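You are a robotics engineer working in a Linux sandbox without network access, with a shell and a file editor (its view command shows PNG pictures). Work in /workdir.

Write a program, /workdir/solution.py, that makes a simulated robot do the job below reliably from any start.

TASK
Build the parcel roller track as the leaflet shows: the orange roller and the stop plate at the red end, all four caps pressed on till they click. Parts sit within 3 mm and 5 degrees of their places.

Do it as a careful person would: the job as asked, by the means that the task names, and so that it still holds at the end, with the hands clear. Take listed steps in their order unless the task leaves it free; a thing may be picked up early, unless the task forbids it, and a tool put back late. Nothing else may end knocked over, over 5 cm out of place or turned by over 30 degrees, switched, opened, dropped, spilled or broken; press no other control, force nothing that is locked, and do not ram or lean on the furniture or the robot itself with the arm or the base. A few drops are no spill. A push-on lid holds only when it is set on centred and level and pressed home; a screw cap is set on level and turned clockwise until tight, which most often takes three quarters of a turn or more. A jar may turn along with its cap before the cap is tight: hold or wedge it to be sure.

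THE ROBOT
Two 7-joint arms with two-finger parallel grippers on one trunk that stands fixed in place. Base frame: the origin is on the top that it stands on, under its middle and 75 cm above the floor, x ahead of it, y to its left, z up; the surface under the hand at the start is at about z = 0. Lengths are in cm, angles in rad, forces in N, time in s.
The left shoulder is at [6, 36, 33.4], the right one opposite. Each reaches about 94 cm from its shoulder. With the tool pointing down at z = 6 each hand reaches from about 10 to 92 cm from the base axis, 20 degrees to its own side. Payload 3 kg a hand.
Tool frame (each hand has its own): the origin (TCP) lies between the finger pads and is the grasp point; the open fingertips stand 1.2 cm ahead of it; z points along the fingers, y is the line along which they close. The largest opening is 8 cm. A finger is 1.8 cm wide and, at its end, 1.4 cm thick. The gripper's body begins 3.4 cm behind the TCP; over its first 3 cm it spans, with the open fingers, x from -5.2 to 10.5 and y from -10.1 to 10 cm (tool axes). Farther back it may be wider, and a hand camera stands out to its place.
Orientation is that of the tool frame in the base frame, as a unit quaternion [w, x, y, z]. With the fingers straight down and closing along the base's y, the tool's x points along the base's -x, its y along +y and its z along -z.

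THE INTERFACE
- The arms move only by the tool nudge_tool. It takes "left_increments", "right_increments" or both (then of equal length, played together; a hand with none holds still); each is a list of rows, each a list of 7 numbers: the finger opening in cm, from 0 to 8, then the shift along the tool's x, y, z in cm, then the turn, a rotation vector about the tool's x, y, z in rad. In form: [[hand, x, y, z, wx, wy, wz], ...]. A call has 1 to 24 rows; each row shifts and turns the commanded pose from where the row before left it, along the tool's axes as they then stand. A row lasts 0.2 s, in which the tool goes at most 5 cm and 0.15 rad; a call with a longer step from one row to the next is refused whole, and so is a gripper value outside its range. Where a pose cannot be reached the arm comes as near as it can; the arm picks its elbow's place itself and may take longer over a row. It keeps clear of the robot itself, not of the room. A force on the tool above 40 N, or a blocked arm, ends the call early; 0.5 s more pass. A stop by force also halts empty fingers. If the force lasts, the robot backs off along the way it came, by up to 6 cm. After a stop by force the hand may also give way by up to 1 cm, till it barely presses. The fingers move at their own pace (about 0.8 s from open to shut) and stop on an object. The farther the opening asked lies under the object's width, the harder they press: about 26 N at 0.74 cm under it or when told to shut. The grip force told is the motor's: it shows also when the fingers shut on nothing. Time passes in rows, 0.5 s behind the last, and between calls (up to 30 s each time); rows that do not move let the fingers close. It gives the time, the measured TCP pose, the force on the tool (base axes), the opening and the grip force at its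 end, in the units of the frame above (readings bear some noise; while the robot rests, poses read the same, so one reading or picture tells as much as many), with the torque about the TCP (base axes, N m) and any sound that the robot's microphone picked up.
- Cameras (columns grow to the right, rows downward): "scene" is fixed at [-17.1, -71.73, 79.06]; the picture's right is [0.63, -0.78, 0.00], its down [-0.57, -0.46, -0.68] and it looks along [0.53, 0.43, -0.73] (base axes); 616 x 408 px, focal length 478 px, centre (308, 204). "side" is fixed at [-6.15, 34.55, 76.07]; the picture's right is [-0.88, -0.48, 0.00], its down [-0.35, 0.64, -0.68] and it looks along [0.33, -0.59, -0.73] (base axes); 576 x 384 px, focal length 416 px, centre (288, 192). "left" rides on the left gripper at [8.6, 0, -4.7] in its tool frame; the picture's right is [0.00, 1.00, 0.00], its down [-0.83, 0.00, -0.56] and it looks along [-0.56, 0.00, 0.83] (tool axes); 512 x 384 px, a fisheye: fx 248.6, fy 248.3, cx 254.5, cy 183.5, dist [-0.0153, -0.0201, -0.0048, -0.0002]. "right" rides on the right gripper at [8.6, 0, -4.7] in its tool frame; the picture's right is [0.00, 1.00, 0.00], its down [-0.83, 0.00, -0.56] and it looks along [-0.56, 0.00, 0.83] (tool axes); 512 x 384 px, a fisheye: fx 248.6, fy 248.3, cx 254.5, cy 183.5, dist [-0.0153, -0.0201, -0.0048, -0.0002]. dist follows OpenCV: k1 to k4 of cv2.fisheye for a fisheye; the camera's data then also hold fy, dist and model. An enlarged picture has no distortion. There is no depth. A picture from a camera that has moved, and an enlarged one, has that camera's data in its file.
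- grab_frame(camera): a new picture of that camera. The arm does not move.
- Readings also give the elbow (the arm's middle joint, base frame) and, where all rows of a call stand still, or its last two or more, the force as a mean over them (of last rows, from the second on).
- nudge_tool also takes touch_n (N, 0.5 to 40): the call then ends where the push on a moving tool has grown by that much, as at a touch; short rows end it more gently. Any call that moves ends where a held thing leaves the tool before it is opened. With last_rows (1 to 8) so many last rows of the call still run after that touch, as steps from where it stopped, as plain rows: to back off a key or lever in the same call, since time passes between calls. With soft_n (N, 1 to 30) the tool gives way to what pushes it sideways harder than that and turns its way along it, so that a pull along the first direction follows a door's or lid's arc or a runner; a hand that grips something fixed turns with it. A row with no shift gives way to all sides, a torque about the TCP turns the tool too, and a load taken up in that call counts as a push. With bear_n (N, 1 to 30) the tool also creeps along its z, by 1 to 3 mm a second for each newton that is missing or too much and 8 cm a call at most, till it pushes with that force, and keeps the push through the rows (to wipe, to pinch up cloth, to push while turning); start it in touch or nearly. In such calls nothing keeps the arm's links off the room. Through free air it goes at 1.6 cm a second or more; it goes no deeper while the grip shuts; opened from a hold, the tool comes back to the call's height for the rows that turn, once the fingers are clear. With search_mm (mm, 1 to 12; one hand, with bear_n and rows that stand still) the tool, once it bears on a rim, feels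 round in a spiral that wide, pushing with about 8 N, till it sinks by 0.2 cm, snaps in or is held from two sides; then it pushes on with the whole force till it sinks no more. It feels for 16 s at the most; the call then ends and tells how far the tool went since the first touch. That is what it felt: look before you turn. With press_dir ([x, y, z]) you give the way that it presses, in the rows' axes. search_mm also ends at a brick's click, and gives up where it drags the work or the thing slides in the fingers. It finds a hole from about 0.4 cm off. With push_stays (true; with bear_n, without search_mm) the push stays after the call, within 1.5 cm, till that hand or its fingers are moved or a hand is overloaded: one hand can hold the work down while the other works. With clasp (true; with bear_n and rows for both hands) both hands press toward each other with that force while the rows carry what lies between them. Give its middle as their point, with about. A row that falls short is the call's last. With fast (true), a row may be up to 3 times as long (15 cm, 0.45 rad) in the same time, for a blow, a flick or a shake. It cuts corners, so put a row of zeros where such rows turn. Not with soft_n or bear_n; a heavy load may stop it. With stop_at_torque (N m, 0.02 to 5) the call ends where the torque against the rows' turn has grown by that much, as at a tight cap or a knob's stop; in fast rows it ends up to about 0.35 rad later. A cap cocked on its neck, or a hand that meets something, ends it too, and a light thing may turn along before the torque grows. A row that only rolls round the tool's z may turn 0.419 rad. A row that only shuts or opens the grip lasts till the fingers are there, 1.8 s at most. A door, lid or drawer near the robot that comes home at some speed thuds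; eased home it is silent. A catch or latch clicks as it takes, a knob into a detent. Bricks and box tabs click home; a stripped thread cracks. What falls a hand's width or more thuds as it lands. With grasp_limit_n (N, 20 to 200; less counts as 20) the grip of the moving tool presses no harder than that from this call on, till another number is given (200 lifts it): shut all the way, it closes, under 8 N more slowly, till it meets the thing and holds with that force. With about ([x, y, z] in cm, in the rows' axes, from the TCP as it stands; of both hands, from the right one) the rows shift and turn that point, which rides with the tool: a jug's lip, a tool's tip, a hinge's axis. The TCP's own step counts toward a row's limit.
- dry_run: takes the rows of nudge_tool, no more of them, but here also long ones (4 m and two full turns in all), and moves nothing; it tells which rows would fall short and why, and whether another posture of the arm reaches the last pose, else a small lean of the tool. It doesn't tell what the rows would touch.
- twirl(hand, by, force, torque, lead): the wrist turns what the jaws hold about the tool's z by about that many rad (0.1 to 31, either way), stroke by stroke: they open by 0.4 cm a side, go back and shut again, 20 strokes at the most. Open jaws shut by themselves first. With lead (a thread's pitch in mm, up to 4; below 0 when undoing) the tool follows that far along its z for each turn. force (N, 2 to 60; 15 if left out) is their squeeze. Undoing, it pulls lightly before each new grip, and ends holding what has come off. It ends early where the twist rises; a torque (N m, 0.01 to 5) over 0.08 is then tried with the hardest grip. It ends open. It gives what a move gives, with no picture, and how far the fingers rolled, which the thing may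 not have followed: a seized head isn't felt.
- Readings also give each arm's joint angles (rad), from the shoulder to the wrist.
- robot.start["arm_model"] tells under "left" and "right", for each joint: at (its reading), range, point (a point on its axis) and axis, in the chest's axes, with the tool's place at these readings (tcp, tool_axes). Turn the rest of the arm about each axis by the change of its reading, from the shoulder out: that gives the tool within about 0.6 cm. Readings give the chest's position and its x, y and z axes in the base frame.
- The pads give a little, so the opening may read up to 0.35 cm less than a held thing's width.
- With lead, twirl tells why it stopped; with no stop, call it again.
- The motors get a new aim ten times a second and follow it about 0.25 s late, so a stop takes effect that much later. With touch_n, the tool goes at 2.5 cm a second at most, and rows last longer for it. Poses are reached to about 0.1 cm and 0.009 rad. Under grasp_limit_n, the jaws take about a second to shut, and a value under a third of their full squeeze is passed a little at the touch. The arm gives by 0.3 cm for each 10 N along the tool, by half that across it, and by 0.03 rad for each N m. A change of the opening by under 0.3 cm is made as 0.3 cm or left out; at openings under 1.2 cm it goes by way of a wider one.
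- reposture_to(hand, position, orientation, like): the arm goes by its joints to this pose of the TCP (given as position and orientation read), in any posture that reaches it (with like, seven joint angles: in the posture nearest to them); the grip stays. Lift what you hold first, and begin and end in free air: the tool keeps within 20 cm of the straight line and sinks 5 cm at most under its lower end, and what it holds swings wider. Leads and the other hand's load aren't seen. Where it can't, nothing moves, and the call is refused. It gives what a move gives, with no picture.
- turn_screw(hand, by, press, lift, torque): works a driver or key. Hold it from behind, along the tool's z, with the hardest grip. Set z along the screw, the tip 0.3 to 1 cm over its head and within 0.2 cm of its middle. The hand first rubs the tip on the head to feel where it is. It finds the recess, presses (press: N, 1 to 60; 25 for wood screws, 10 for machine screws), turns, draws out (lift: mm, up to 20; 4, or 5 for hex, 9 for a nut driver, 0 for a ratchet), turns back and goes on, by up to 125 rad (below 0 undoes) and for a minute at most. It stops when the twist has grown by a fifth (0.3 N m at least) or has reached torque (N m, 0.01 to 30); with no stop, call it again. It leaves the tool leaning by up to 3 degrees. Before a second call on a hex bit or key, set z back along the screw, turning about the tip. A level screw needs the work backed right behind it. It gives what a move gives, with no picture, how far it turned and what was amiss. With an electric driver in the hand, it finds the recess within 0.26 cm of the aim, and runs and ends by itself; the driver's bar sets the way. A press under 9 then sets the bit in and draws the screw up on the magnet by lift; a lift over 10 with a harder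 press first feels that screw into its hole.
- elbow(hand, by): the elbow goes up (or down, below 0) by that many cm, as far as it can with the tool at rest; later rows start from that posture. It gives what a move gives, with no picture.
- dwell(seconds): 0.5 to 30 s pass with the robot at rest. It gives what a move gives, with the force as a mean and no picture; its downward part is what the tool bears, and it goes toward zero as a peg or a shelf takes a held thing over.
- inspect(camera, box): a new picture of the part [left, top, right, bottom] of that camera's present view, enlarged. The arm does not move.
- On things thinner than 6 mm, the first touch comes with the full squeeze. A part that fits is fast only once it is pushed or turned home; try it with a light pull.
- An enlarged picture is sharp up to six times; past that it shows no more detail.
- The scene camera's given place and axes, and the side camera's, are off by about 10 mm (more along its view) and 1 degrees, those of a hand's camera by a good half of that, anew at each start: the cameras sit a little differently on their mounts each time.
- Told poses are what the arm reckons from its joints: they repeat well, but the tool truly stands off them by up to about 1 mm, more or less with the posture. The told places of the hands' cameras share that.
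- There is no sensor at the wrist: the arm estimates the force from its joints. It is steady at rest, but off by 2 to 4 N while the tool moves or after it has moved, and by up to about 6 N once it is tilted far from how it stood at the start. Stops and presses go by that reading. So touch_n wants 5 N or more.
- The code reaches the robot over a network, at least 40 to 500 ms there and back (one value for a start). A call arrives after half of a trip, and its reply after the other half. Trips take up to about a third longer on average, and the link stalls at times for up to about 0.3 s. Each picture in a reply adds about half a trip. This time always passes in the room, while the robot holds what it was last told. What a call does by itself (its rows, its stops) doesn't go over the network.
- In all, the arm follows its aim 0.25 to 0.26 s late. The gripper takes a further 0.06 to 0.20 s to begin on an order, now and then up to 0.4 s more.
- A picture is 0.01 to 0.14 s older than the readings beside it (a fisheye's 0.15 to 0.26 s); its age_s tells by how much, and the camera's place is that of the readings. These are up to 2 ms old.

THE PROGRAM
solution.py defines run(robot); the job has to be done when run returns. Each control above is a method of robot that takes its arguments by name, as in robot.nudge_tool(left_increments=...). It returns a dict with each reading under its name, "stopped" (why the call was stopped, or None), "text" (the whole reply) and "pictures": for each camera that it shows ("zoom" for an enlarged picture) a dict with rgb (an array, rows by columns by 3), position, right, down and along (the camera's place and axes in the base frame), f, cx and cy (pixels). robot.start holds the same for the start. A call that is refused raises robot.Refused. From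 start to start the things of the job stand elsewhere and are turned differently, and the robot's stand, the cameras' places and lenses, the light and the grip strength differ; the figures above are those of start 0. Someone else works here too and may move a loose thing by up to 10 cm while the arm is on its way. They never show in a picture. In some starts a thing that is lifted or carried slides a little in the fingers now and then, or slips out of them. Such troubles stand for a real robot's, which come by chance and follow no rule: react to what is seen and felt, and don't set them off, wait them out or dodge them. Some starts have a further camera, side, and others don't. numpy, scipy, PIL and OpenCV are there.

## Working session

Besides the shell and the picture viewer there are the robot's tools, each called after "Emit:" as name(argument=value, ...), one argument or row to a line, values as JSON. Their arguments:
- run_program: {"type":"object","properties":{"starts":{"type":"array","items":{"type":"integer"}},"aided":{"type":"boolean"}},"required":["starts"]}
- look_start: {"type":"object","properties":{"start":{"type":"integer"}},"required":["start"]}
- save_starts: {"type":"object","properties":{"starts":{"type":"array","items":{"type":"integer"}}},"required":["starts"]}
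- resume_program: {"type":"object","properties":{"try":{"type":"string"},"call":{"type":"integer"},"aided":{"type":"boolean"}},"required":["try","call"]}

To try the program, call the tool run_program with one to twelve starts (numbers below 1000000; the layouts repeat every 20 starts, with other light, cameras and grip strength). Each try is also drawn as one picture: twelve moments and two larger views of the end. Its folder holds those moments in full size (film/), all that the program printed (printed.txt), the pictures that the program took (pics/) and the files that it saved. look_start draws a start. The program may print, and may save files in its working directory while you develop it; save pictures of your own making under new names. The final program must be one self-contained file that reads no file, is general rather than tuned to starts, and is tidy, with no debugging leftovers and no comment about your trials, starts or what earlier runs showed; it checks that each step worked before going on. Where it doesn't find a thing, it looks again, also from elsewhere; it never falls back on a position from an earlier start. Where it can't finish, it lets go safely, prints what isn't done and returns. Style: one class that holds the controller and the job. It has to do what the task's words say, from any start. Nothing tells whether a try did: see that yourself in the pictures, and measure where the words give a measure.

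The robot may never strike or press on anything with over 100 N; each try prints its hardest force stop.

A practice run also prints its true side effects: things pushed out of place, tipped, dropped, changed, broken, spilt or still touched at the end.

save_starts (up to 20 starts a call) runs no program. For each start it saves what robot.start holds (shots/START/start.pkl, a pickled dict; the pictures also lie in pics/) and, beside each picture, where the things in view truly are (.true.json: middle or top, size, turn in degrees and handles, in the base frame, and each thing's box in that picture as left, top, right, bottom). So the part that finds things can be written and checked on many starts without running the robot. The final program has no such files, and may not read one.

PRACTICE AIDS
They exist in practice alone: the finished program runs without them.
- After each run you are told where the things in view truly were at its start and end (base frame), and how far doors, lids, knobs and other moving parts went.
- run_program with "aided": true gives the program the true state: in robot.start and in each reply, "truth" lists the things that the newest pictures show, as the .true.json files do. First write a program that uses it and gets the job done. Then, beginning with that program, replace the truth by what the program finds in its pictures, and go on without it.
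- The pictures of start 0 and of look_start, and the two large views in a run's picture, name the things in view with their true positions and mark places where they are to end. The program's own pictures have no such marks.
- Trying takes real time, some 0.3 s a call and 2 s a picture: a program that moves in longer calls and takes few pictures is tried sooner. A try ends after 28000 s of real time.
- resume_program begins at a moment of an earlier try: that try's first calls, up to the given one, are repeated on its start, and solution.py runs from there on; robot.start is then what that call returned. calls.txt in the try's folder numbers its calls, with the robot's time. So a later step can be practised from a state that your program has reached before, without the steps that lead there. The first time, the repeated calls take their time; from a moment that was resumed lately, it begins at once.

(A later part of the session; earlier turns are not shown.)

```bash
cd /workdir && sed -n 1,420p src/d_job.py
```

```text
# -------------------------------------------------------------------------------- the job

WIDE = (96, 0, 416, 320)            # parts of a hand camera's view to enlarge
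AHEAD = (96, 0, 416, 160)
SURVEY_POSES = [hand_pose((36, y, 26), 0, 34) for y in (-24, 4, -52)]
OUTER_POSES = [hand_pose((x, y, 30), yaw, 34) for x, y, yaw in
               ((46, 18, 0), (26, 12, 60), (22, -12, 70), (26, -66, -45), (46, -68, 0))]
# Yaw, pitch and roll of the hand, and the camera's place measured from the bed's middle.
CALIBRATION_VIEWS = {
    "right": [(0, 34, 0, (3.4, 0, 25.6)), (0, 45, 18, (3.4, -3, 22.6)),
              (30, 20, -20, (0.4, 9, 26.6)), (95, 34, 0, (2.4, 2, 25.6)),
              (100, 58, 0, (0.4, 10, 22.6)), (70, 30, 22, (8.4, 0, 24.6))],
    "left": [(-90, 6, 0, (2, 13, 25)), (-70, 12, -20, (5, 13, 25)), (-35, 22, -22, (2, 10, 25)),
             (30, 25, -20, (-2, 6, 25)), (0, 45, -18, (4, 5, 23)), (0, 34, 0, (3, 0, 25))]}
MEETINGS = [shift(*place) @ turn("z", yaw) @ turn("x", roll)     # of a part between the hands
            for place in ((32, 0, 22), (36, 0, 28)) for yaw in (0, 30, -30, 180, 150, 210)
            for roll in range(0, 360, 15)]
WALL_AT = 64.0
BOARD_TOP = 0.6
JAW_ROOMS = 1.1, 0.5                # openings beyond a part's width when taking it
LET_GO = 0.5                        # and the least when letting go of it
HANDOVER_ROOM = 1.8
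REST = np.zeros(6)                  # a step that does not move


def cheapest(options, count=None):
    return sorted(options, key=lambda option: option.cost)[:count]


def points_down(hand):
    return hand[2, 2] < -0.4 and abs(hand[2, 1]) < 0.5


def awkwardness(arm, hand):
    """A cost for a hand's pose at a handover, where it should reach in from its own side."""
    _, inward, upward = hand[:3, 2] * (1, arm.mirror, 1)
    return strain(arm, hand) + 6 * max(0.0, 0.6 - inward) + 6 * max(0.0, upward + 0.2)


class TrackBuilder:
    """Moves the robot, keeps track of where everything is, and does the leaflet's steps."""

    def __init__(self, robot):
        self.robot, self.reading = robot, robot.start
        self.arms = self.right, self.left = self.make_arm("right", 1), self.make_arm("left", -1)
        self.arm = self.right           # the one that is at work
        self.sounds, self.at_rest = [], True
        self.bed = self.leaflet = None
        self.frame = None               # the bed's pose as the working hand last saw it
        self.parts, self.stands, self.steps, self.spots = [], [], [], []
        self.snags = []                 # poses at which a hand has met something unseen
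        self.last_seen = {}             # by kind, the places at which parts went missing
        self.false_leads = []           # where a missing part was looked for in vain
        self.in_doubt = False           # whether things may have moved since the last survey
        columns = [post(arm.shoulder[0] - 1, arm.shoulder[1], [(0, 7.5), (40, 7.5)], sides=12)
                   for arm in self.arms]
        self.room = [thing(make_shape([solid], spacing=3), np.eye(4)) for solid in (
            *columns, post(0, 0, [(0, 5.5), (40, 5.5)], sides=12),
            box((WALL_AT, WALL_AT + 20), (-100, 100), (0, 80)))]
        # The robot keeps its hands clear of its own arms, but not what they carry.
        self.bases = [thing(make_shape([post(*arm.shoulder[:2], [(0, 10.5), (40, 10.5)])], spacing=9), np.eye(4))
                      for arm in self.arms]

    def make_arm(self, side, mirror):
        start = self.robot.start
        arm = Record(
            side=side, mirror=mirror, jaws=8.0, white=None,
            shoulder=np.add(start["chest position"], start["arm_model"][side]["point"][1]),
            park=hand_pose((28, -66 * mirror, 36), -45 * mirror, 15),
            at_ease=None,               # its joint angles there
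            offset=np.eye(4),           # makes the poses of both arms agree
            mount=np.eye(4),            # how the camera sits off its told place
            aside=0.0,                  # how far the fingers stand off the tool, along its y
            held=None, planned=None,    # the part in the fingers and the grip chosen for it
            grip=None)                  # the part's pose in the tool frame
        arm.fisheye = make_view(start["pictures"][side], arm, self.pose_of(arm), 8.0)
        arm.camera = inverse(self.pose_of(arm)) @ arm.fisheye.told
        return arm

    # ---- the arms

    def pose_of(self, arm):
        pose = shift(*self.reading[arm.side + "_position"])
        quaternion = np.roll(self.reading[arm.side + "_orientation"], -1)
        pose[:3, :3] = Rotation.from_quat(quaternion).as_matrix()
        return arm.offset @ pose

    @property
    def hand(self):
        return self.pose_of(self.arm)

    @property
    def opening(self):
        return self.reading[self.arm.side + "_opening"]

    @property
    def held(self):
        return self.arm.held

    def other(self, arm):
        return self.left if arm is self.right else self.right

    def take_reading(self, reply):
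        self.reading = reply
        for line in reply["text"].splitlines():
            if line.startswith("heard"):
                self.sounds += re.findall("snap|click|pop", line)
        for arm in self.arms:
            if arm.held is not None:
                arm.held.pose = self.pose_of(arm) @ arm.grip

    def nudge(self, steps, **options):
        """Plays the steps; tells whether all of them ran."""
        self.at_rest = False
        for first in range(0, len(steps), 24):
            self.take_reading(self.robot.nudge_tool(**rows(self.arm, steps[first:first + 24]), **options))
            if "left the tool" in (self.reading["stopped"] or ""):
                raise RuntimeError("the part slipped in the fingers")
            if self.reading["stopped"] or "out of reach" in self.reading["text"]:
                return False
        return True

    def move(self, *legs, **options):
        """Goes along straight legs, each a pose and a pace in cm per row, and comes to rest."""
        poses = [self.hand]
        for goal, pace in legs:
            start = poses[-1]
            distance, angle = gap(start, goal)
            count = int(np.ceil(max(distance / pace, angle / min(0.13, 0.05 * pace), 1)))
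            poses += [blend(start, goal, k / count) for k in range(1, count + 1)]
        return self.nudge(steps_along(poses) + [REST], **options)

    def set_jaws(self, opening):
        self.arm.jaws = min(8.0, max(0.0, opening))
        self.nudge([REST])

    def in_reach(self, poses, other_poses=()):
        """Whether the working hand can go through its poses, and then the other through its own."""
        steps = steps_along([self.hand, *poses])
        trial = rows(self.arm, steps + [REST] * len(other_poses))
        if len(other_poses):
            other = self.other(self.arm)
            trial.update(rows(other, [REST] * len(steps) + steps_along([self.pose_of(other), *other_poses])))
        try:
            return "every row is in reach" in self.robot.dry_run(**trial)["text"]
        except self.robot.Refused:
            return False

    def obstacles(self, without=None, floor=BOARD_TOP):
        level = floor - BOARD_TOP - BED_THICKNESS
        ground = [thing(GROUND, self.bed.pose @ shift(z=level))] if self.bed is not None else []
        return self.visible_things(without) + ground + self.room

    def routes(self, arm, start, goal, load=None, grip=None, avoid=()):
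        """Ways from one pose to another over the top of the track, the best first."""
        def carried(hand):
            return [thing(load.shape, hand @ grip)] if load is not None else []

        def movers(hand):
            return whole_hand(hand, arm.jaws if load is None else 2.0) + carried(hand)

        def aloft(hand):
            return raised(hand, max(0.0, BOARD_TOP + 8.8 - min(map(lowest, movers(hand)))))

        obstacles = self.obstacles(load) + list(avoid)
        first, last = aloft(start), aloft(goal)
        found = []
        for out, up in ((0, 0), (4, 0), (8, 0), (-5, 0), (0, 6), (5, 6), (-5, 8)):
            way = [first]
            for share in (0.25, 0.5, 0.75):
                point = place_of(first) * (1 - share) + place_of(last) * share + (out, 0, up)
                angles = hand_angles(arm, first) * (1 - share) + hand_angles(arm, last) * share
                way.append(aloft(hand_pose(point, *angles)))
            way.append(last)
            checks = [blend(a, b, share) for a, b in zip(way, way[1:]) for share in (0.5, 1)][:-1]
            cost = 0.15 * (abs(out) + up) + max(strain(arm, hand) for hand in checks)
            if found and cost > min(known for known, _ in found) + 1:
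                continue
            cost += max(crowding(movers(hand), obstacles, 1.2, 0.3) for hand in checks)
            cost += 2 * max(crowding(carried(hand), self.bases, 2.5, -1.0) for hand in checks)
            if cost < BLOCKED:
                found.append((cost, way + [goal]))
        return [way for _, way in sorted(found, key=lambda pair: pair[0])]

    def free_for(self, pose):
        """Whether the empty working hand can go to a pose nearby, with room and at ease."""
        return (strain(self.arm, pose) < 2.5 + strain(self.arm, self.hand) / 2
                and crowding(whole_hand(pose, self.arm.jaws), self.obstacles(self.held)) < BLOCKED
                and self.in_reach([pose]))

    def raise_elbow(self):
        """An elbow swings aside where the arm folds tightly; this brings it back up."""
        side = self.arm.side
        if abs(self.reading[side + "_joint angles"][2]) > 1.1:
            for away in ((9, 0, 5), (5, 0, 5), (0, 0, 8)):
                if self.free_for(shift(*away) @ self.hand):
                    self.move((shift(*away) @ self.hand, 2.0))
                    break
            self.take_reading(self.robot.elbow(hand=side, by=30))

    def unwind(self):
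        """Takes an empty hand aside by its joints, which frees a wrist that is at its limits."""
        arm = self.arm
        if arm.held is not None:
            return
        self.move((raised(self.hand, max(0.0, 24 - self.hand[2, 3])), 2.0), touch_n=15)
        self.move((shift(y=-14 * arm.mirror) @ self.hand, 2.0), touch_n=15)
        if self.hand[2, 3] > 20:
            quaternion = np.roll(Rotation.from_matrix(arm.park[:3, :3]).as_quat(), 1)
            with suppress(self.robot.Refused):
                self.take_reading(self.robot.reposture_to(
                    hand=arm.side, position=place_of(arm.park).tolist(),
                    orientation=quaternion.tolist(), like=arm.at_ease))

    def travel(self, goal):
        """Goes to a pose in free air."""
        arm, other = self.arm, self.other(self.arm)
        avoid = whole_hand(self.pose_of(other), self.reading[other.side + "_opening"])
        for remedy in (None, self.raise_elbow, self.unwind):
            if remedy is not None:
                remedy()
            for way in self.routes(arm, self.hand, goal, arm.held, arm.grip, avoid)[:3]:
                if self.in_reach(way):
                    pace = 4.0 if arm.held is None else 3.0
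                    legs = [(way[0], 2.0)] + [(pose, pace) for pose in way[1:-1]] + [(goal, 2.0)]
                    if not self.move(*legs):
                        raise RuntimeError("the arm was stopped on its way")
                    return
        raise RuntimeError("there is no free way")

    def has_way_to(self, goal):
        if crowding(whole_hand(goal, self.arm.jaws), self.obstacles(self.held)) >= BLOCKED:
            return False
        return any(map(self.in_reach, self.routes(self.arm, self.hand, goal)[:2]))

    def park(self):
        if gap(self.hand, self.arm.park)[0] > 1:
            self.travel(self.arm.park)
        self.raise_elbow()

    def use(self, arm):
        """Puts an arm to work, once the other has gone aside."""
        self.arm = self.other(arm)
        self.park()
        self.arm = arm

    # ---- the eyes

    def look(self, window=None):
        if not self.at_rest:
            self.take_reading(self.robot.dwell(seconds=0.5))
            self.at_rest = True
        side = self.arm.side
        if window is None:
            picture = self.robot.grab_frame(camera=side)["pictures"][side]
        else:
            picture = self.robot.inspect(camera=side, box=list(window))["pictures"]["zoom"]
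        view = make_view(picture, self.arm, self.hand, self.opening)
        self.arm.white = view.white
        return view

    def close_up(self, points):
        """An enlarged picture of the given points."""
        fisheye, camera = self.arm.fisheye, self.hand @ self.arm.camera @ self.arm.mount
        pixels = project(fisheye, points, camera)
        local = apply(inverse(camera), points)
        above = max(0.0, (-local[:, 1] / local[:, 2]).max() - 0.8)      # over the upper border
        low, high = pixels.min(axis=0) - 14, pixels.max(axis=0) + 14
        middle, half = (low + high) / 2, np.maximum((high - low) / 2, 42)
        half[0] = min(160, max(half[0], 170 * above))
        size = np.array(fisheye.rgb.shape[1::-1])
        low = np.clip(middle - half, 0, size - 8)
        high = np.clip(np.minimum(middle + half, high + 20), low + 8, size)
        return self.look(map(int, [*low, *high]))

    def viewpoint(self, camera, yaw, pitch=34, roll=0):
        """The pose of the hand that puts its camera at a place."""
        return hand_pose(camera, yaw, pitch, roll) @ shift(*-place_of(self.arm.camera))

    def visible_things(self, *without):
        known = [self.bed, self.leaflet, *self.stands, *self.parts]
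        return [item for item in known if item is not None and not among(item, without)]

    def find_bed(self):
        """The rough pose of the bed, with its red end."""
        for pose in SURVEY_POSES + OUTER_POSES:
            self.travel(pose)
            view = self.look()
            guesses = [place @ flip @ shift(z=BED_THICKNESS / 2) for flip in END_FOR_END
                       for place in block_places([view], BED.colour, BED.block, BOARD_TOP, [], 2)]
            fits = [fit([view], [thing(BED.shape, guess)], [], (0.8, 0.8, 0.5, 0.015, 0.015, 0.04))
                    for guess in guesses]
            fits = [found for found in fits if found.support > 0.7]
            if fits:
                rough = max(fits, key=lambda found: found.merit).pose
                return shift(*rough[:2, 3], BOARD_TOP + BED_THICKNESS) @ turn("z", heading(rough))
        raise RuntimeError("the bed was not found")

    def calibrate_on(self, bed):
        """Calibrates the working hand's camera; returns the bed's exact pose and the views."""
        arm, views = self.arm, []
        goals = [self.viewpoint(place_of(bed) + camera, *angles)
                 for *angles, camera in CALIBRATION_VIEWS[arm.side]]
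        self.travel(goals[0])
        for goal in goals:
            if self.in_reach([goal]) and self.move((goal, 4.0)):
                views.append(self.look((96, 24, 416, 344)))
        for spread in ((1, 1, 0.6, 0.015, 0.015, 0.03), (0.1, 0.1, 0.1, 0.003, 0.003, 0.003)):
            fits = [(view, fit([view], [thing(BED.shape, bed)], [], spread)) for view in views]
            fits = [(view, found.matches) for view, found in fits if found.support > 0.6]
            if len(fits) < 4:
                raise RuntimeError("a hand camera could not be calibrated")
            arm.mount, bed = calibrate(*zip(*fits), bed)
            for view in views:
                view.pose = view.told @ arm.mount
        return bed, views

    def set_up(self):
        """Finds the bed, calibrates both hands on it, and finds the parts."""
        self.move((raised(self.hand, 5), 4.0), (self.right.park, 4.0))
        self.arm = self.left
        self.move((hand_pose((42, 20, 36)), 4.0), (self.left.park, 4.0))
        for arm in self.arms:
            arm.at_ease = [float(angle) for angle in self.reading[arm.side + "_joint angles"]]
        self.use(self.right)
        bed, views = self.calibrate_on(self.find_bed())
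        self.bed = thing(BED.shape, bed)
        self.steps = steps_of_leaflet(np.sign(apply(inverse(bed), self.right.shoulder)[1]))
        views += self.look_over(SURVEY_POSES)
        self.find_leaflet(views)
        for part_kind in KINDS:
            self.find_waiting(views, part_kind)
        self.stands = [thing(part.kind.stand, part.pose) for part in self.parts if part.kind.stand]
        self.mark_out_spots()
        self.in_doubt = any(map(self.missing, KINDS))
        self.use(self.left)
        self.left.offset = shift(*(place_of(bed) - place_of(self.calibrate_on(bed)[0])))

    @property
    def board_level(self):
        return self.bed.pose[2, 3] - BED_THICKNESS

    def built(self):
        return [step.part for step in self.steps if step.part is not None]

    def loose(self, part_kind):
        return [part for part in self.parts if part.kind is part_kind and not among(part, self.built())]

    def missing(self, part_kind):
        return sum(step.kind is part_kind for step in self.steps) - \
            sum(part.kind is part_kind for part in self.parts)

    def forget(self, part):
        """Has a part looked for anew before the next step."""
        self.parts = [other for other in self.parts if other is not part]
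        self.last_seen.setdefault(part.kind.name, []).append(place_of(part.pose))
        self.in_doubt = True

    def has_room(self, part):
        """Whether a part can be where it seems to be; it may have the bed's pins in it."""
        solid = [thing(BARE_BED, self.bed.pose), *self.visible_things(self.bed), *self.room]
        return (beyond(SEARCH_AREA, [place_of(part.pose)])[0] == 0 and lowest(part) > -0.45
                and all(clearance(part, other, 0) > -0.45 for other in solid))

    def look_over(self, poses):
        views = []
        for pose in sorted(poses, key=lambda pose: pose[1, 3], reverse=self.hand[1, 3] > -24):
            self.travel(pose)
            views.append(self.look())
        return views

    def find_leaflet(self, views):
        for place in block_places(views, LEAFLET.colour, LEAFLET.block, 0.0, [self.bed], 2):
            foot = place @ turn("z", 180 * (place[:2, 1] @ place[:2, 3] < 0)) @ shift(y=-2.5)
            found = fit(best_views(views, place_of(foot), 4), [thing(LEAFLET.shape, foot)],
                        [self.bed], (0.8, 0.8, 0.1, 0.01, 0.01, 0.04))
            if found.support > 0.7:
                self.leaflet = thing(LEAFLET.shape, found.pose)
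                return

    def find_waiting(self, views, part_kind):
        """Adds the parts of one kind that stand upright on the board."""
        others, floor = self.visible_things(), self.board_level + part_kind.lift
        fits = []
        for place in block_places(views, part_kind.colour, part_kind.block, floor, others,
                                  self.missing(part_kind) + 2):
            near = best_views(views, place_of(place), 4)
            found = max((fit(near, [thing(part_kind.shape, place @ way)], others,
                             (0.4, 0.4, 0.04, 0.002, 0.002, 0.04))
                         for way in (END_FOR_END if part_kind is RAMP else SAME)),
                        key=lambda found: found.support)
            if found.support > 0.6:
                fits.append(found)
        for found in sorted(fits, key=lambda found: -found.support):
            pose = shift(*found.pose[:2, 3], floor + part_kind.block[2] / 2) @ turn("z", heading(found.pose))
            part = thing(part_kind.shape, pose, kind=part_kind, stray=False)
            if self.missing(part_kind) and self.has_room(part):
                self.parts.append(part)

    def look_round(self, item):
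        """Enlarged views of a thing from three sides."""
        middle, size = place_of(item.pose), item.shape.radius
        self.use(self.left if middle[1] > 8 else self.right)
        self.arm.jaws = 8.0
        outline = apply(item.pose, item.shape.bounds.corners)
        outline += 2.0 * np.sign(outline - middle)
        views = []
        for x, y in ((7, 0), (-2, 7), (-2, -7)):
            goals = [self.viewpoint(apply(shift(*middle[:2], 20 + size / 3) @ turn("z", yaw), (x, y, 0)), yaw)
                     for yaw in self.arm.mirror * np.array([0, 40, 80, -40, 120])]
            for goal in goals:
                if strain(self.arm, goal) < 2 and self.has_way_to(goal):
                    self.travel(goal)
                    views.append(self.close_up(outline))
                    break
        return views

    def find_fallen(self, views, part_kind):
```

```bash
cd /workdir && sed -n 420,800p src/d_job.py
```

```text
    def find_fallen(self, views, part_kind):
        """Looks for a part that may lie anywhere and in any way; tells whether it was found."""
        others = self.visible_things() + self.room
        reach = int(part_kind.shape.radius + 4)
        areas = [area_round(place, reach + 8) for place in self.last_seen.get(part_kind.name, [])[-2:]]
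        leads = (lead for area in areas[::-1] + [SEARCH_AREA]
                 for lead in likely_poses(views, part_kind, others, area, self.false_leads))
        fresh = (lead for lead in leads if all(gap(lead, old)[0] > 3 for old in self.false_leads))
        for rough in islice(fresh, 3):
            near = self.look_round(thing(part_kind.shape, rough))
            guesses = likely_poses(near, part_kind, others, area_round(place_of(rough), reach))[:12]
            if part_kind is CAP:        # its colour does not tell how it is turned
                guesses += [shift(*place_of(pose)) @ way for pose in guesses[:1] for way in TUMBLED]
            guesses += [self.bed.pose @ step.seat for step in self.open_steps()
                        if step.kind is part_kind and gap(self.bed.pose @ step.seat, rough)[0] < 3]
            for found in fit_freely(near, part_kind, guesses, others):
                part = thing(part_kind.shape, levelled(part_kind, found.pose), kind=part_kind, stray=True)
                if found.support > 0.6 and self.has_room(part):
                    self.parts.append(part)
                    return True
            self.false_leads.append(rough)
        if next(fresh, None) is None:
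            self.false_leads.clear()
        return False

    def still_there(self, views, part):
        found = fit(best_views(views, place_of(part.pose), 2), [part], self.visible_things(part),
                    (0.12, 0.12, 0.1, 0.004, 0.004, 0.008))
        off = misfit(part.kind, found.pose, part.pose).max()
        if among(part, self.built()):
            return found.merit >= 0 and off < 0.5
        return found.support > 0.7 and off < 0.8

    def find_missing(self, views):
        """Searches for the parts whose places are not known, if need be from further places."""
        for more in ([], OUTER_POSES):
            if any(map(self.missing, KINDS)):
                self.use(self.right)
                views += self.look_over([pose for pose in more if self.has_way_to(pose)])
            for part_kind in KINDS:
                while self.missing(part_kind) and self.find_fallen(views, part_kind):
                    pass

    def survey(self):
        """Looks over the board, checks every part's place, and searches for those not there.

        The loose parts come first, as a fallen one may hide built ones. Pins hold the long ones.
        """
        self.use(self.right)
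        views = self.look_over(SURVEY_POSES)
        self.locate_track(best_views(views, place_of(self.bed.pose), 1), [])
        for part in self.parts:
            if not among(part, self.built()) and not self.still_there(views, part):
                self.forget(part)
        self.find_missing(views)
        undone = [step for step in self.steps if step.part is not None and step.kind not in LONG
                  and not self.still_there(views, step.part)]
        for step in undone:
            self.forget(step.part)
            step.part = None
        if undone:
            self.find_missing(views)
        self.in_doubt = False

    def locate_track(self, views, guides):
        """Checks where the track is; returns the bed's pose as the bed and the guides show it."""
        track = [self.bed, *self.built()]
        others = self.visible_things(*track)
        still, moved = (fit(views[:1], track, others, (size, size, 0.02, 3e-4, 3e-4, size / 20))
                        for size in (0.08, 0.6))
        if max(still.support, moved.support) < 0.5:
            raise RuntimeError("the track is not where it was")
        found = moved if moved.support > still.support + 0.05 else still
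        if misfit(BED, found.pose, self.bed.pose).max() > 0.2:
            for item in track:
                item.pose = found.move @ item.pose
        body = [self.bed, *guides]
        found = fit(views, body, self.visible_things(*body), (0.07, 0.07, 0.02, 3e-4, 3e-4, 0.003))
        return found.pose if found.support > 0.5 else self.bed.pose

    def locate_held(self):
        """Measures how the held part lies in the fingers; returns the views that it took."""
        arm, part = self.arm, self.held
        views = [self.look(AHEAD if part.kind in LONG else WIDE)]
        self.check_grip(arm.planned)
        others = self.visible_things(part)
        nominal = inverse(arm.planned.hold)
        pads = self.hand @ shift(z=PAD_MIDDLE) @ turn("y", -arm.planned.pitch)
        starts, lean = [part.pose], 0.001   # the pads line up with all but the ramp
        if part.kind is RAMP:
            starts, lean = [part.pose, self.hand @ inverse(arm.planned.take)], 0.08
        spreads = np.outer((0.5, 1, 3), (0.25, 0.06, 0.25, lean, 0.05, 0.006))
        narrow = np.array([0.1, 0.04, 0.1, lean / 5, 0.02, 0.004])
        if part.kind is PLATE:              # seen edge on, it tells little about its pitch
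            spreads[:, 4] = narrow[4] = 0.01
        rough = [fit(views, [thing(part.shape, start)], others, spread, pads)
                 for spread, start in product(spreads, starts)]
        found = clear_best(rough)
        if found.support < 0.6:
            raise RuntimeError("the part is not seen in the fingers")
        seen = apply(found.pose, found.matches.points)
        ahead = project(views[0], seen)[:, 1]
        ends = [ahead < ahead.min() + 60, ahead > ahead.max() - 60]
        views += [self.close_up(seen[end]) for end in ([slice(None)] if part.kind is CAP else ends)]
        fine = clear_best([fit(views, [thing(part.shape, start.pose)], others, narrow, pads)
                           for start in [found] + rough * (part.kind is PLATE)])
        change = step_of(inverse(self.hand @ nominal) @ (fine if fine.support > 0.55 else found).pose)
        change[3:] *= part.kind.turns_that_show
        arm.grip = nominal @ motion(change)
        part.pose = self.hand @ arm.grip
        return views

    def fingers_at(self, hand):
        """Where the fingers truly are: they are centred on what they hold."""
        return hand @ shift(y=apply(self.arm.grip @ self.arm.planned.hold, (0, 0, PAD_MIDDLE))[1])

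    # ---- choosing an arm and a grip

    def ways_to_take(self, arm, parts, grip):
        ways = []
        for part in parts:
            obstacles = self.obstacles(floor=0.0 if lowest(part) < BOARD_TOP / 2 else BOARD_TOP)
            for twin in part.kind.twins:
                hand = part.pose @ twin @ grip.take
                if not points_down(hand):
                    continue
                cost = grip.cost + strain(arm, hand) + 3 * abs(hand[2, 1])
                cost += 4 * sum(np.less(gap(hand, snag), (1.5, 0.5)).all() for snag in self.snags)
                for room in JAW_ROOMS if strain(arm, hand) < 8 else ():
                    crowded = crowding(whole_hand(hand, grip.span + room), obstacles)
                    if crowded < BLOCKED:
                        ways.append(Record(cost=cost + crowded, arm=arm, grip=grip, hand=hand,
                                           part=part, twin=twin, opening=grip.span + room))
                        break
                    cost += 1
        return cheapest(ways, 3)

    def ways_to_put(self, arm, parts, goals, grip):
        part_kind, ways = parts[0].kind, []
        obstacles = self.obstacles(parts[0] if len(parts) == 1 else None)
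        for goal, twin in product(goals, part_kind.twins):
            hand = goal @ twin @ grip.hold
            if not points_down(hand):
                continue
            cost = strain(arm, hand) + strain(arm, raised(hand, part_kind.entry)) + 3 * abs(hand[2, 1])
            heights = {0, part_kind.drop * self.on_track(goal)}
            for height in sorted(heights) if cost < 12 else ():
                crowded = crowding(whole_hand(raised(hand, height), grip.width + LET_GO), obstacles)
                if crowded < BLOCKED:
                    ways.append(Record(cost=cost + crowded, arm=arm, grip=grip,
                                       hand=raised(hand, height), pose=goal @ twin))
                    break
                cost += 2
        return cheapest(ways, 4)

    def plans(self, parts, goals, grips):
        """Ways to take one of the parts and put it at one of the goals, the best first."""
        found = []
        for arm, grip in product(self.arms, grips):
            takes = self.ways_to_take(arm, parts, grip)
            for take, put in product(takes, self.ways_to_put(arm, parts, goals, grip) if takes else ()):
                cost = take.cost + put.cost + 0.3 * gap(take.hand, put.hand)[1] + (arm is not self.arm)
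                found.append(Record(cost=cost, take=take, put=put, meeting=None))
        return cheapest(found)

    def way_through(self, part, take, above, goal, grip):
        """The poses through which the working hand takes a part and carries it to a goal."""
        there = self.routes(self.arm, self.hand, above)
        on = self.routes(self.arm, take, goal, part, inverse(grip.hold))
        return [*there[0], take, *on[0]] if there and on else None

    def workable_plan(self, parts, goals, grips):
        """The best plan for which an arm has a free way."""
        refused = []
        for plan in self.plans(parts, goals, grips):
            take, put = plan.take, plan.put
            if len(refused) > 16:
                break
            if any(way.arm is other.arm and np.less(gap(way.hand, other.hand), (0.4, 0.04)).all()
                   for way in (take, put) for other in refused):
                continue
            self.use(take.arm)
            over = raised(put.hand, take.part.kind.entry + 1.3)
            way = self.way_through(take.part, take.hand, raised(take.hand, 6), over, take.grip)
            if way and self.in_reach([*way, put.hand]):
                return plan
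            refused.append(put if way and self.in_reach(way[:7]) else take)
        return None

    def mark_out_spots(self):
        """Notes the stretch of board that the long parts lie on as room for setting parts down."""
        places = np.array([place_of(part.pose) for part in self.parts if part.kind in LONG])
        if len(places):
            x, low, high = np.median(places[:, 0]), places[:, 1].min(), places[:, 1].max()
            ys = sorted(np.arange(low, high + 1, 1.3), key=lambda y: abs(y - low - 5))
            self.spots = [shift(x + ahead, y, self.board_level) for ahead in (0, 4, -4) for y in ys]

    def spots_for(self, part, tilts=(0,)):
        """Lists of poses, one for each free spot, in which a part may be set down."""
        others = self.visible_things(part)
        angles = (0, 180) if part.kind in LONG else (0, 180, 90, 270)
        ways = [turn("z", angle) @ turn("y", tilt)
                for angle in angles[::2 - (part.kind is RAMP)] for tilt in tilts]
        for spot in self.spots:
            poses = [raised(spot @ way, 0.4 * (way[2, 2] < 1) - lowest(thing(part.shape, way))) for way in ways]
            poses = [pose for pose in poses if crowding([thing(part.shape, pose)], others, 2.2, 2.0) < BLOCKED]
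            if poses:
                yield poses

    def leads_on(self, part, pose, goal):
        """Whether a part could go straight to its goal if it stood at the given pose."""
        present, part.pose = part.pose, pose
        plans = self.plans([part], [goal], part.kind.grips)
        part.pose = present
        return bool(plans)

    def usable_grips(self, part, grips):
        """Those of the grips with which a hand can take a part as it lies, the best first."""
        takes = cheapest(way for arm, grip in product(self.arms, grips)
                         for way in self.ways_to_take(arm, [part], grip))
        return list({id(way.grip): way.grip for way in takes}.values())

    def plan_regrip(self, part, goal):
        """A plan that sets a part down where it can be taken as its seat needs it."""
        grips = self.usable_grips(part, part.kind.grips + part.kind.spare_grips)
        for poses in islice(self.spots_for(part), 8 if grips else 0):
            if self.plans([part], poses, grips):
                poses = [pose for pose in poses if self.leads_on(part, pose, goal)]
                plan = self.workable_plan([part], poses, grips)
                if plan is not None:
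                    return plan
        return None

    def plan_righting(self, cap):
        """A plan that turns a cap as far upright as the hand can, to let it tip further on a free spot."""
        for grips in (CAP.grips + CAP.spare_grips, ball_grips(cap.pose, self.bed.pose)):
            grips = self.usable_grips(cap, grips)[:16]
            for tilt in (0, 20, 34, 90, 112, 150) if grips else ():
                for poses in islice(self.spots_for(cap, {tilt, -tilt}), 2):
                    plan = self.workable_plan([cap], poses, grips)
                    if plan is not None:
                        return plan
        return None

    def handovers(self, giver, part, goals):
        """Ways for one hand to take a part and for the other to take it over."""
        taker, pairs, plans = self.other(giver), [], []
        takes = [way for grip in part.kind.spare_grips for way in self.ways_to_take(giver, [part], grip)]
        puts = [way for grip in part.kind.grips if takes and np.allclose(grip.take, grip.hold)
                for way in self.ways_to_put(taker, [part], goals, grip)]
        for take, put, twin in product(cheapest(takes, 10), cheapest(puts, 14), part.kind.twins[:2]):
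            giving, taking = take.grip.hold, twin @ put.grip.hold
            cost = take.cost + put.cost + put.grip.cost + max(crowding(
                whole_hand(giving @ shift(z=-first), take.grip.width + HANDOVER_ROOM),
                whole_hand(taking @ shift(z=-second), put.grip.width + HANDOVER_ROOM), 1.5, 0.6)
                for first, second in ((0, 0), (3, 0), (0, 3)))
            if cost < BLOCKED:
                pairs.append(Record(cost=cost, take=take, put=put, taking=taking))
        for pair in cheapest(pairs, 24):
            plans += cheapest((Record(take=pair.take, put=pair.put, taking=pair.taking, meeting=pose,
                                      cost=pair.cost + awkwardness(giver, pose @ pair.take.grip.hold)
                                      + awkwardness(taker, pose @ pair.taking)) for pose in MEETINGS), 3)
        return cheapest(plans, 30)

    def plan_handover(self, part, goals):
        """The best handover for which both arms have a free way."""
        for plan in cheapest(plan for giver in self.arms for plan in self.handovers(giver, part, goals)):
            take, put, taking = plan.take, plan.put, plan.meeting @ plan.taking
            self.use(take.arm)
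            self.use(put.arm)
            second = self.way_through(part, taking, taking @ shift(z=-6),
                                      raised(put.hand, part.kind.entry + 1.3), put.grip)
            if not second or not self.in_reach([*second, put.hand]):
                continue
            self.use(take.arm)
            first = self.way_through(part, take.hand, raised(take.hand, 6),
                                     plan.meeting @ take.grip.hold, take.grip)
            if first and self.in_reach(first, second[:7]):
                return plan
        return None

    def plan_for(self, parts, goal):
        """A plan that brings one of the parts to its goal, or at least nearer to it."""
        plan = self.workable_plan(parts, [goal], parts[0].kind.grips)
        for part in parts:
            if part.kind is CAP:
                plan = plan or self.plan_righting(part)
            elif part.kind is not PLATE:        # the plate does not stand by itself
                plan = plan or self.plan_regrip(part, goal)
        for part in parts:
            for goals in [[goal], *islice(self.spots_for(part), 2)]:
                if plan is None and part.stray and part.kind is not CAP:
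                    plan = self.plan_handover(part, goals)
        return plan

    def on_track(self, pose):
        return depth_in(BED.shape.bounds, apply(inverse(self.bed.pose), [place_of(pose)]))[0] < 1

    # ---- handling a part

    def holds(self, grip):
        return grip.width - 0.45 < self.opening < grip.span + 0.3

    def check_grip(self, grip):
        if not self.holds(grip):
            raise RuntimeError("the part is not between the fingers")

    def close_on(self, part, grip):
        self.set_jaws(0)
        self.check_grip(grip)
        arm = self.arm
        arm.held, arm.planned, arm.grip = part, grip, shift(y=arm.aside) @ inverse(grip.hold)

    def pick(self, way):
        """Takes a part after a last look at it; tells whether it still lay as planned for."""
        part = way.part
        self.arm.jaws = way.opening
        self.travel(raised(way.hand, 6))
        view = self.look(AHEAD if part.kind in LONG else WIDE)
        found = fit([view], [part], self.visible_things(part), (0.3, 0.3, 0.04, 0.003, 0.003, 0.02))
        if found.support < 0.6:
            raise RuntimeError("the part is no longer where it was")
        change = step_of(inverse(part.pose) @ found.pose)
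        change[3:] *= part.kind.turns_that_show
        part.pose = part.pose @ motion(change)
        if np.linalg.norm(change[:3]) > 0.6:
            return False
        take = part.pose @ way.twin @ way.grip.take @ shift(y=-self.arm.aside)
        self.move((raised(take, 3.5), 1.5), touch_n=15)
        self.move((raised(take, 1), 0.5), (take, 0.3), touch_n=8)
        if gap(self.hand, take)[0] > 0.35:
            self.snags.append(way.hand)
            raise RuntimeError("the hand met something on its way down")
        part.origin = part.pose
        self.false_leads.clear()
        self.close_on(part, way.grip)
        if not self.move((raised(self.hand, 2.5), 0.6), touch_n=17):
            raise RuntimeError("the part could not be lifted")
        return True

    def hand_over(self, plan):
        """Passes the held part to the other hand."""
        giver, taker, part = self.arm, plan.put.arm, self.held
        self.move((raised(self.hand, 4), 1.0))
        with suppress(RuntimeError):
            self.locate_held()
        self.travel(plan.meeting @ plan.take.grip.hold)
        self.check_grip(giver.planned)
        goal = part.pose @ plan.taking
        self.arm, taker.jaws = taker, plan.put.grip.width + HANDOVER_ROOM
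        self.travel(goal @ shift(z=-6))
        try:
            if not self.move((goal, 0.6), touch_n=12):
                raise RuntimeError("the other hand met the part too early")
            self.close_on(part, plan.put.grip)
            giver.held, self.arm = None, giver
        finally:                        # the hand that does not keep the part backs off
            self.set_jaws(self.opening + HANDOVER_ROOM)
            self.move((self.hand @ shift(z=-6), 1.0))
        self.use(taker)

    def hand_for(self, seat, height):
        """The pose of the hand that holds the part at a height over its seat."""
        return self.frame @ shift(z=height) @ seat @ inverse(self.arm.grip)

    def ends_over(self, seat):
        """How high the two ends of the held part are over their places."""
        ends = np.outer((-1, 1), (self.held.kind.block[0] / 2, 0, 0))
        return apply(inverse(self.frame) @ self.held.pose, ends)[:, 2] - apply(seat, ends)[:, 2]

    def height_over(self, seat):
        return self.ends_over(seat).mean()

    def release_height(self, seat, most):
        """How far over its seat the held part must stay for the fingers to keep clear."""
        obstacles, opening = self.obstacles(self.held), self.arm.planned.width + LET_GO - 0.1
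        for height in np.arange(0, most + 0.05, 0.1):
            if crowding(whole_hand(self.fingers_at(self.hand_for(seat, height)), opening), obstacles) < BLOCKED:
                return height
        raise RuntimeError("the part lies badly in the fingers")
```

```bash
cd /workdir && sed -n 800,1131p src/d_job.py
```

```text
    def align(self, seat, height):
        """Brings the held part exactly over its seat."""
        for _ in range(5):
            if not self.move((self.hand_for(seat, height), 0.6), touch_n=15):
                raise RuntimeError("the part could not be brought over its seat")
            off = misfit(self.held.kind, self.held.pose, self.frame @ shift(z=height) @ seat)
            if max(off[:2]) < 0.07 and off[2] < 0.2:
                return

    def lower(self, seat, *legs, touch=8):
        """Lowers the held part toward its seat; each leg is a height over it and a pace."""
        return self.move(*[(self.hand_for(seat, height), pace) for height, pace in legs], touch_n=touch)

    def thread(self, seat):
        """Slides the aligned rail or bar down its pins; tells whether both pins went in."""
        entry = self.held.kind.entry
        self.lower(seat, (entry - 0.85, 0.15), touch=12)
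        self.locate_held()
        if self.ends_over(seat).max() > entry - 0.5:
            return False
        seat = shift(y=0.06 * np.sign(seat[1, 3])) @ seat       # leaves more room between the rows
        for touch in (9, 12, 15):
            legs = [(0.6, 0.4)] * int(self.height_over(seat) > 1) + [(-0.1, 0.15)]
            if self.lower(seat, *legs, touch=touch) or self.height_over(seat) < 0.6:
                break
            self.locate_held()
        return self.height_over(seat) < entry - 0.6

    def slot_in(self, seat):
        """Lowers the aligned part into its slots; tells whether it got there."""
        entry = self.held.kind.entry
        stop = self.release_height(seat, entry - 0.3)
        legs = (max(stop, 0.5), 0.3), (stop or -0.15, 0.15)
        if not self.lower(seat, *legs) and max(stop + 0.2, 0.6) < self.height_over(seat) < 1.1:
            self.lower(seat, *legs, touch=14)       # it rests on the bevels of the slots
        self.locate_held()
        return self.ends_over(seat).max() < min(max(stop + 0.4, 0.6), entry - 0.15)

    def bear_down(self, force, **options):
        down = self.hand[:3, :3].T @ -self.frame[:3, 2]
        self.nudge([REST] * 4, bear_n=force, press_dir=list(map(float, down)), **options)

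    def clicked(self):
        return bool(self.sounds) and self.sounds[-1] != "pop"

    def put_on_pin(self, seat):
        """Sets the held cap on its pin and presses, if the fingers have room to follow it."""
        self.sounds.clear()
        stop = self.release_height(seat, 0.7)
        for touch in (6, 8):
            if self.lower(seat, (stop, 0.2), touch=touch) or self.height_over(seat) < 0.8:
                break
        else:
            self.bear_down(8, search_mm=3)
        if self.height_over(seat) > 0.85:
            return False
        for force in (14, 22) if stop == 0 else ():
            self.bear_down(force, search_mm=3)
            if self.clicked():
                break
        return True

    def press_from_above(self, part_kind, goal):
        """Presses on a part in its seat with the shut finger tips; tells how high it stands."""
        self.set_jaws(0)
        slope = self.hand[2, 0]
        tip = np.array([-0.9 * np.sign(slope) * (abs(slope) > 0.1), self.arm.aside, FINGER_TIP])
        top = apply(goal, part_kind.top)
        contact = shift(*(top - apply(self.hand, tip))) @ self.hand
        self.move((raised(contact, 3.5), 1.5))
        self.move((raised(contact, 0.8), 0.3), (raised(contact, -0.6), 0.15), touch_n=7)
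        for force in (18, 26, 34) if part_kind is CAP else ():
            self.bear_down(force)
            if self.clicked():
                break
        height = apply(self.hand, tip)[2] - top[2]
        self.move((raised(self.hand, 2), 0.8), (raised(self.hand, 4), 2.0))
        return height

    def let_go(self):
        """Opens as far as there is room, and lifts the hand away."""
        fingers, obstacles = self.fingers_at(self.hand), self.obstacles(self.held, floor=-9)
        rooms = [room for room in (1.5, 1.0) if all(
            crowding(gripper(raised(fingers, height), self.opening + room), obstacles, 0.5, 0.3) < BLOCKED
            for height in (0, 2, 4))]
        self.arm.held = None
        self.set_jaws(self.opening + max(rooms, default=LET_GO))
        self.move((raised(self.hand, 2.5), 0.8), (raised(self.hand, 5), 2.0))

    def beside(self, pose, distance):
        """The pose shifted along its fingers' line, first toward the middle of the track."""
        inward = np.sign(pose[:3, 1] @ (place_of(self.bed.pose) - place_of(pose))) or 1.0
        way = np.r_[pose[:2, 1], 0] * inward * distance
        return [shift(*way) @ pose, shift(*-way) @ pose]

    def seated(self, part, goal):
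        """Looks from two places whether a part sits in its seat, and feels for it if in doubt."""
        window = AHEAD if part.kind in LONG else WIDE
        views, start = [self.look(window)], self.hand
        for pose in self.beside(raised(start, 2), 7):
            if self.free_for(pose):
                self.move((pose, 3.0))
                views.append(self.look(window))
                break
        others = self.visible_things(part)
        home, astray = (fit(views, [thing(part.shape, goal)], others, np.repeat(sizes, 3))
                        for sizes in ((0.05, 0.004), (0.5, 0.07)))
        found = astray if astray.merit > home.merit + 0.08 * abs(home.merit) + 3 else home
        if found.support > 0.7 and misfit(part.kind, found.pose, goal).max() < 0.3:
            return True
        self.move((start, 3.0))
        return abs(self.press_from_above(part.kind, goal)) < 0.3

    def lookout(self, over):
        """A pose near the one over a seat from which the held part does not hide the pin."""
        if self.held.kind is CAP:
            return shift(*-1.8 * over[:2, 0] / np.linalg.norm(over[:2, 0])) @ over
        return self.beside(over, 2.2)[0] if self.held.kind in LONG else over

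    def draw_out(self, seat, height):
        """Lifts the held part off its seat, its low end first so that it does not jam."""
        legs = [(self.hand_for(seat, level), 0.3) for level in (self.ends_over(seat).max(), height)]
        if self.held.kind not in LONG:
            self.move(*legs)
        elif not self.move(*legs, touch_n=12):
            raise RuntimeError("the part has jammed on a pin")

    def place(self, goal):
        """Carries the held part to its seat and leaves it there."""
        part, long = self.held, self.held.kind in LONG
        insert = self.put_on_pin if part.kind is CAP else self.thread if long else self.slot_in
        guides = [item for item in self.built() if item.kind is RAIL and insert == self.slot_in]
        seat = inverse(self.bed.pose) @ goal
        over = part.kind.entry + 1.3
        self.travel(self.lookout(raised(goal @ self.arm.planned.hold, over)))
        lengthwise = 0.0
        for sideways in (0, 0, 0.1, -0.1, 0, 0.2, -0.2):
            views = self.locate_held()
            if part.kind is CAP:
                views.append(self.close_up(apply(self.bed.pose @ seat, [(0, 0, -0.8), (0, 0, 0.4)])))
            self.frame = self.locate_track(views, guides)
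            aim = seat @ shift(lengthwise, sideways)
            self.align(aim, part.kind.entry + 0.45)
            if insert(aim):
                break
            rear, front = self.ends_over(aim)
            if guides and abs(front - rear) > 0.2 and max(front, rear) > part.kind.entry - 0.8:
                lengthwise += 0.12 * np.sign(rear - front)      # away from the end that caught
            elif not guides and sideways:
                lengthwise = -lengthwise or 0.12
            self.draw_out(aim, over)
            if part.kind is CAP:
                self.move((self.lookout(self.hand), 1.0))
        else:
            raise RuntimeError("the part does not go into its seat")
        if part.kind is not RAMP:
            self.arm.aside += 0.4 * ((inverse(self.hand) @ self.fingers_at(self.hand))[1, 3] - self.arm.aside)
        self.let_go()
        part.pose = goal = self.frame @ seat
        if part.kind is CAP and not self.clicked():
            self.press_from_above(CAP, goal)
        if not self.seated(part, goal) or (part.kind is CAP and not self.clicked()):
            raise RuntimeError("the part is not in its seat")

    def press_home(self, part, goal):
        """Presses on a part that has dropped into its seat; tells whether it is home then."""
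        grips = [grip for grip in part.kind.grips if np.allclose(grip.take, grip.hold)]
        ways = [way for arm, grip in product(self.arms, cheapest(grips, 12))
                for way in self.ways_to_put(arm, [part], [goal], grip)]
        for way in cheapest(ways, 12):
            above = shift(*(apply(goal, part.kind.top) + 5 * UP - place_of(way.hand))) @ way.hand
            self.use(way.arm)
            if self.has_way_to(above):
                self.travel(above)
                self.sounds.clear()
                self.frame = self.bed.pose
                return abs(self.press_from_above(part.kind, goal)) < 0.3
        return False

    def set_down(self, pose):
        """Leaves the held part at a pose outside its seat."""
        part, self.frame = self.held, np.eye(4)
        self.travel(self.hand_for(pose, 4))
        with suppress(RuntimeError):
            self.locate_held()
        self.check_grip(self.arm.planned)
        self.align(pose, 2)
        self.lower(pose, (0.5, 0.3), (-0.2, 0.15), touch=6)
        self.let_go()
        part.pose, part.stray = pose, False
        if pose[2, 2] < 0.99 or part.origin[2, 2] < 0.99:
            self.forget(part)

    def push_along(self, part):
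        """Pushes a long part lengthwise, to bring an end clear of its neighbour; tells whether it did."""
        lying = shift(*part.pose[:2, 3], max(self.board_level, lowest(part))) @ turn("z", heading(part.pose))
        obstacles, ways = self.obstacles(part, floor=0.0), []
        for arm, flip, yaw in product(self.arms, END_FOR_END, (90, -90)):
            start, end = (lying @ flip @ hand_pose((x, 0, FINGER_TIP + 0.35), yaw) for x in (-16.5, -12.2))
            pushed = thing(part.shape, shift(*3.5 * (lying @ flip)[:3, 0] + 0.3 * UP) @ part.pose)
            cost = strain(arm, start) + crowding([*whole_hand(start, 0), *whole_hand(end, 0)], obstacles) \
                + crowding([pushed], obstacles, 0.3, -0.2)
            ways.append(Record(cost=cost, arm=arm, start=start, end=end))
        for way in cheapest(way for way in ways if way.cost < BLOCKED):
            self.use(way.arm)
            self.arm.jaws = 0.0
            if self.has_way_to(raised(way.start, 6)) and self.in_reach([raised(way.start, 6), way.start, way.end]):
                self.travel(raised(way.start, 6))
                self.move((raised(way.start, 2), 1.0), (way.start, 0.3), touch_n=10)
                if gap(self.hand, way.start)[0] < 0.5:
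                    self.move((way.end, 0.3), touch_n=12)
                self.move((raised(self.hand, 6), 1.5))
                self.forget(part)
                return True
        return False

    def put_away(self):
        """Sets the held part down where it came from or on a free spot, if it can."""
        part, arm = self.held, self.arm
        if not self.move((raised(self.hand, 2), 0.6), touch_n=14):
            return
        for poses in [[part.origin], *islice(self.spots_for(part), 3)]:
            for way in self.ways_to_put(arm, [part], poses, arm.planned):
                if self.has_way_to(raised(way.hand, 4)):
                    self.set_down(way.pose)
                    return

    def lower_here(self):
        """Lets the held part down on what is under it."""
        self.move((raised(self.hand, self.board_level - lowest(self.held)), 0.4), touch_n=7)
        self.let_go()

    def recover(self):
        """Empties the hands after a mishap, and lifts the working one clear."""
        self.in_doubt = True
        for arm in self.arms:
            if arm.held is not None:
                with suppress(RuntimeError):
                    self.use(arm)
                self.arm = arm
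                for way_to_empty in (self.put_away, self.lower_here):
                    with suppress(RuntimeError):
                        if arm.held is not None:
                            self.set_jaws(0)
                            self.check_grip(arm.planned)
                            way_to_empty()
                arm.held = None
        if self.arm.jaws == 0:
            self.set_jaws(self.opening + LET_GO)
        self.move((raised(self.hand, 4), 1.0), touch_n=20)

    # ---- the steps

    def attempt(self, step):
        """Works toward a step; returns the part if it is in its seat afterwards."""
        goal = self.bed.pose @ step.seat
        parts = self.loose(step.kind)
        if not parts:
            raise RuntimeError("the part was not found")
        strays = [part for part in parts if part.stray
                  and crowding([part], self.visible_things(part), 0.4, 0.3) >= BLOCKED]
        for part in strays:
            off = min((misfit(part.kind, part.pose @ twin, goal) for twin in part.kind.twins), key=max)
            if max(off[:2]) < 0.45 and off[2] < 1.2 and part.pose[2, 2] > 0.9:
                if self.press_home(part, goal):
                    return part
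        plan = (strays and self.plan_for(strays, goal)) or self.plan_for(parts, goal)
        if plan is None:
            if step.kind in LONG and any(map(self.push_along, parts)):
                return None
            for part in parts:
                self.forget(part)
            raise RuntimeError("there is no way to take the part")
        part = plan.take.part
        try:
            if not self.pick(plan.take):
                return None
            if plan.meeting is not None:
                self.hand_over(plan)
            if gap(plan.put.pose, goal)[0] > 0.1:
                return self.set_down(plan.put.pose)
            self.place(plan.put.pose)
            return part
        except RuntimeError:
            self.forget(part)
            raise

    def do_step(self, step):
        """Tries a step until it is done, or until an earlier one turns out to be undone."""
        for _ in range(12):
            try:
                self.raise_elbow()
                if self.in_doubt or not self.loose(step.kind):
                    self.survey()
                if self.open_steps()[0] is not step:
                    return
                step.part = self.attempt(step)
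                if step.part is not None:
                    step.part.pose = self.bed.pose @ step.seat
                    return
            except (RuntimeError, self.robot.Refused) as trouble:
                print(f"{step.kind.name}: {trouble}")
                self.recover()
        raise RuntimeError(f"a {step.kind.name} could not be put in its place")

    def open_steps(self):
        return [step for step in self.steps if step.part is None]

    def build(self):
        try:
            self.set_up()
            for _ in range(2 * len(self.steps)):
                self.do_step(self.open_steps()[0])
                if not self.open_steps():
                    self.survey()
                if not self.open_steps():
                    break
        except (RuntimeError, self.robot.Refused) as trouble:
            print("Stopped:", trouble)
        for arm in self.arms:
            with suppress(RuntimeError, self.robot.Refused):
                self.arm = arm
                self.park()
        if self.steps and not self.open_steps():
            print("The track is built.")
        else:
            print("Not done:", ", ".join(step.kind.name for step in self.open_steps()) or "all steps")


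def run(robot):
    TrackBuilder(robot).build()
```

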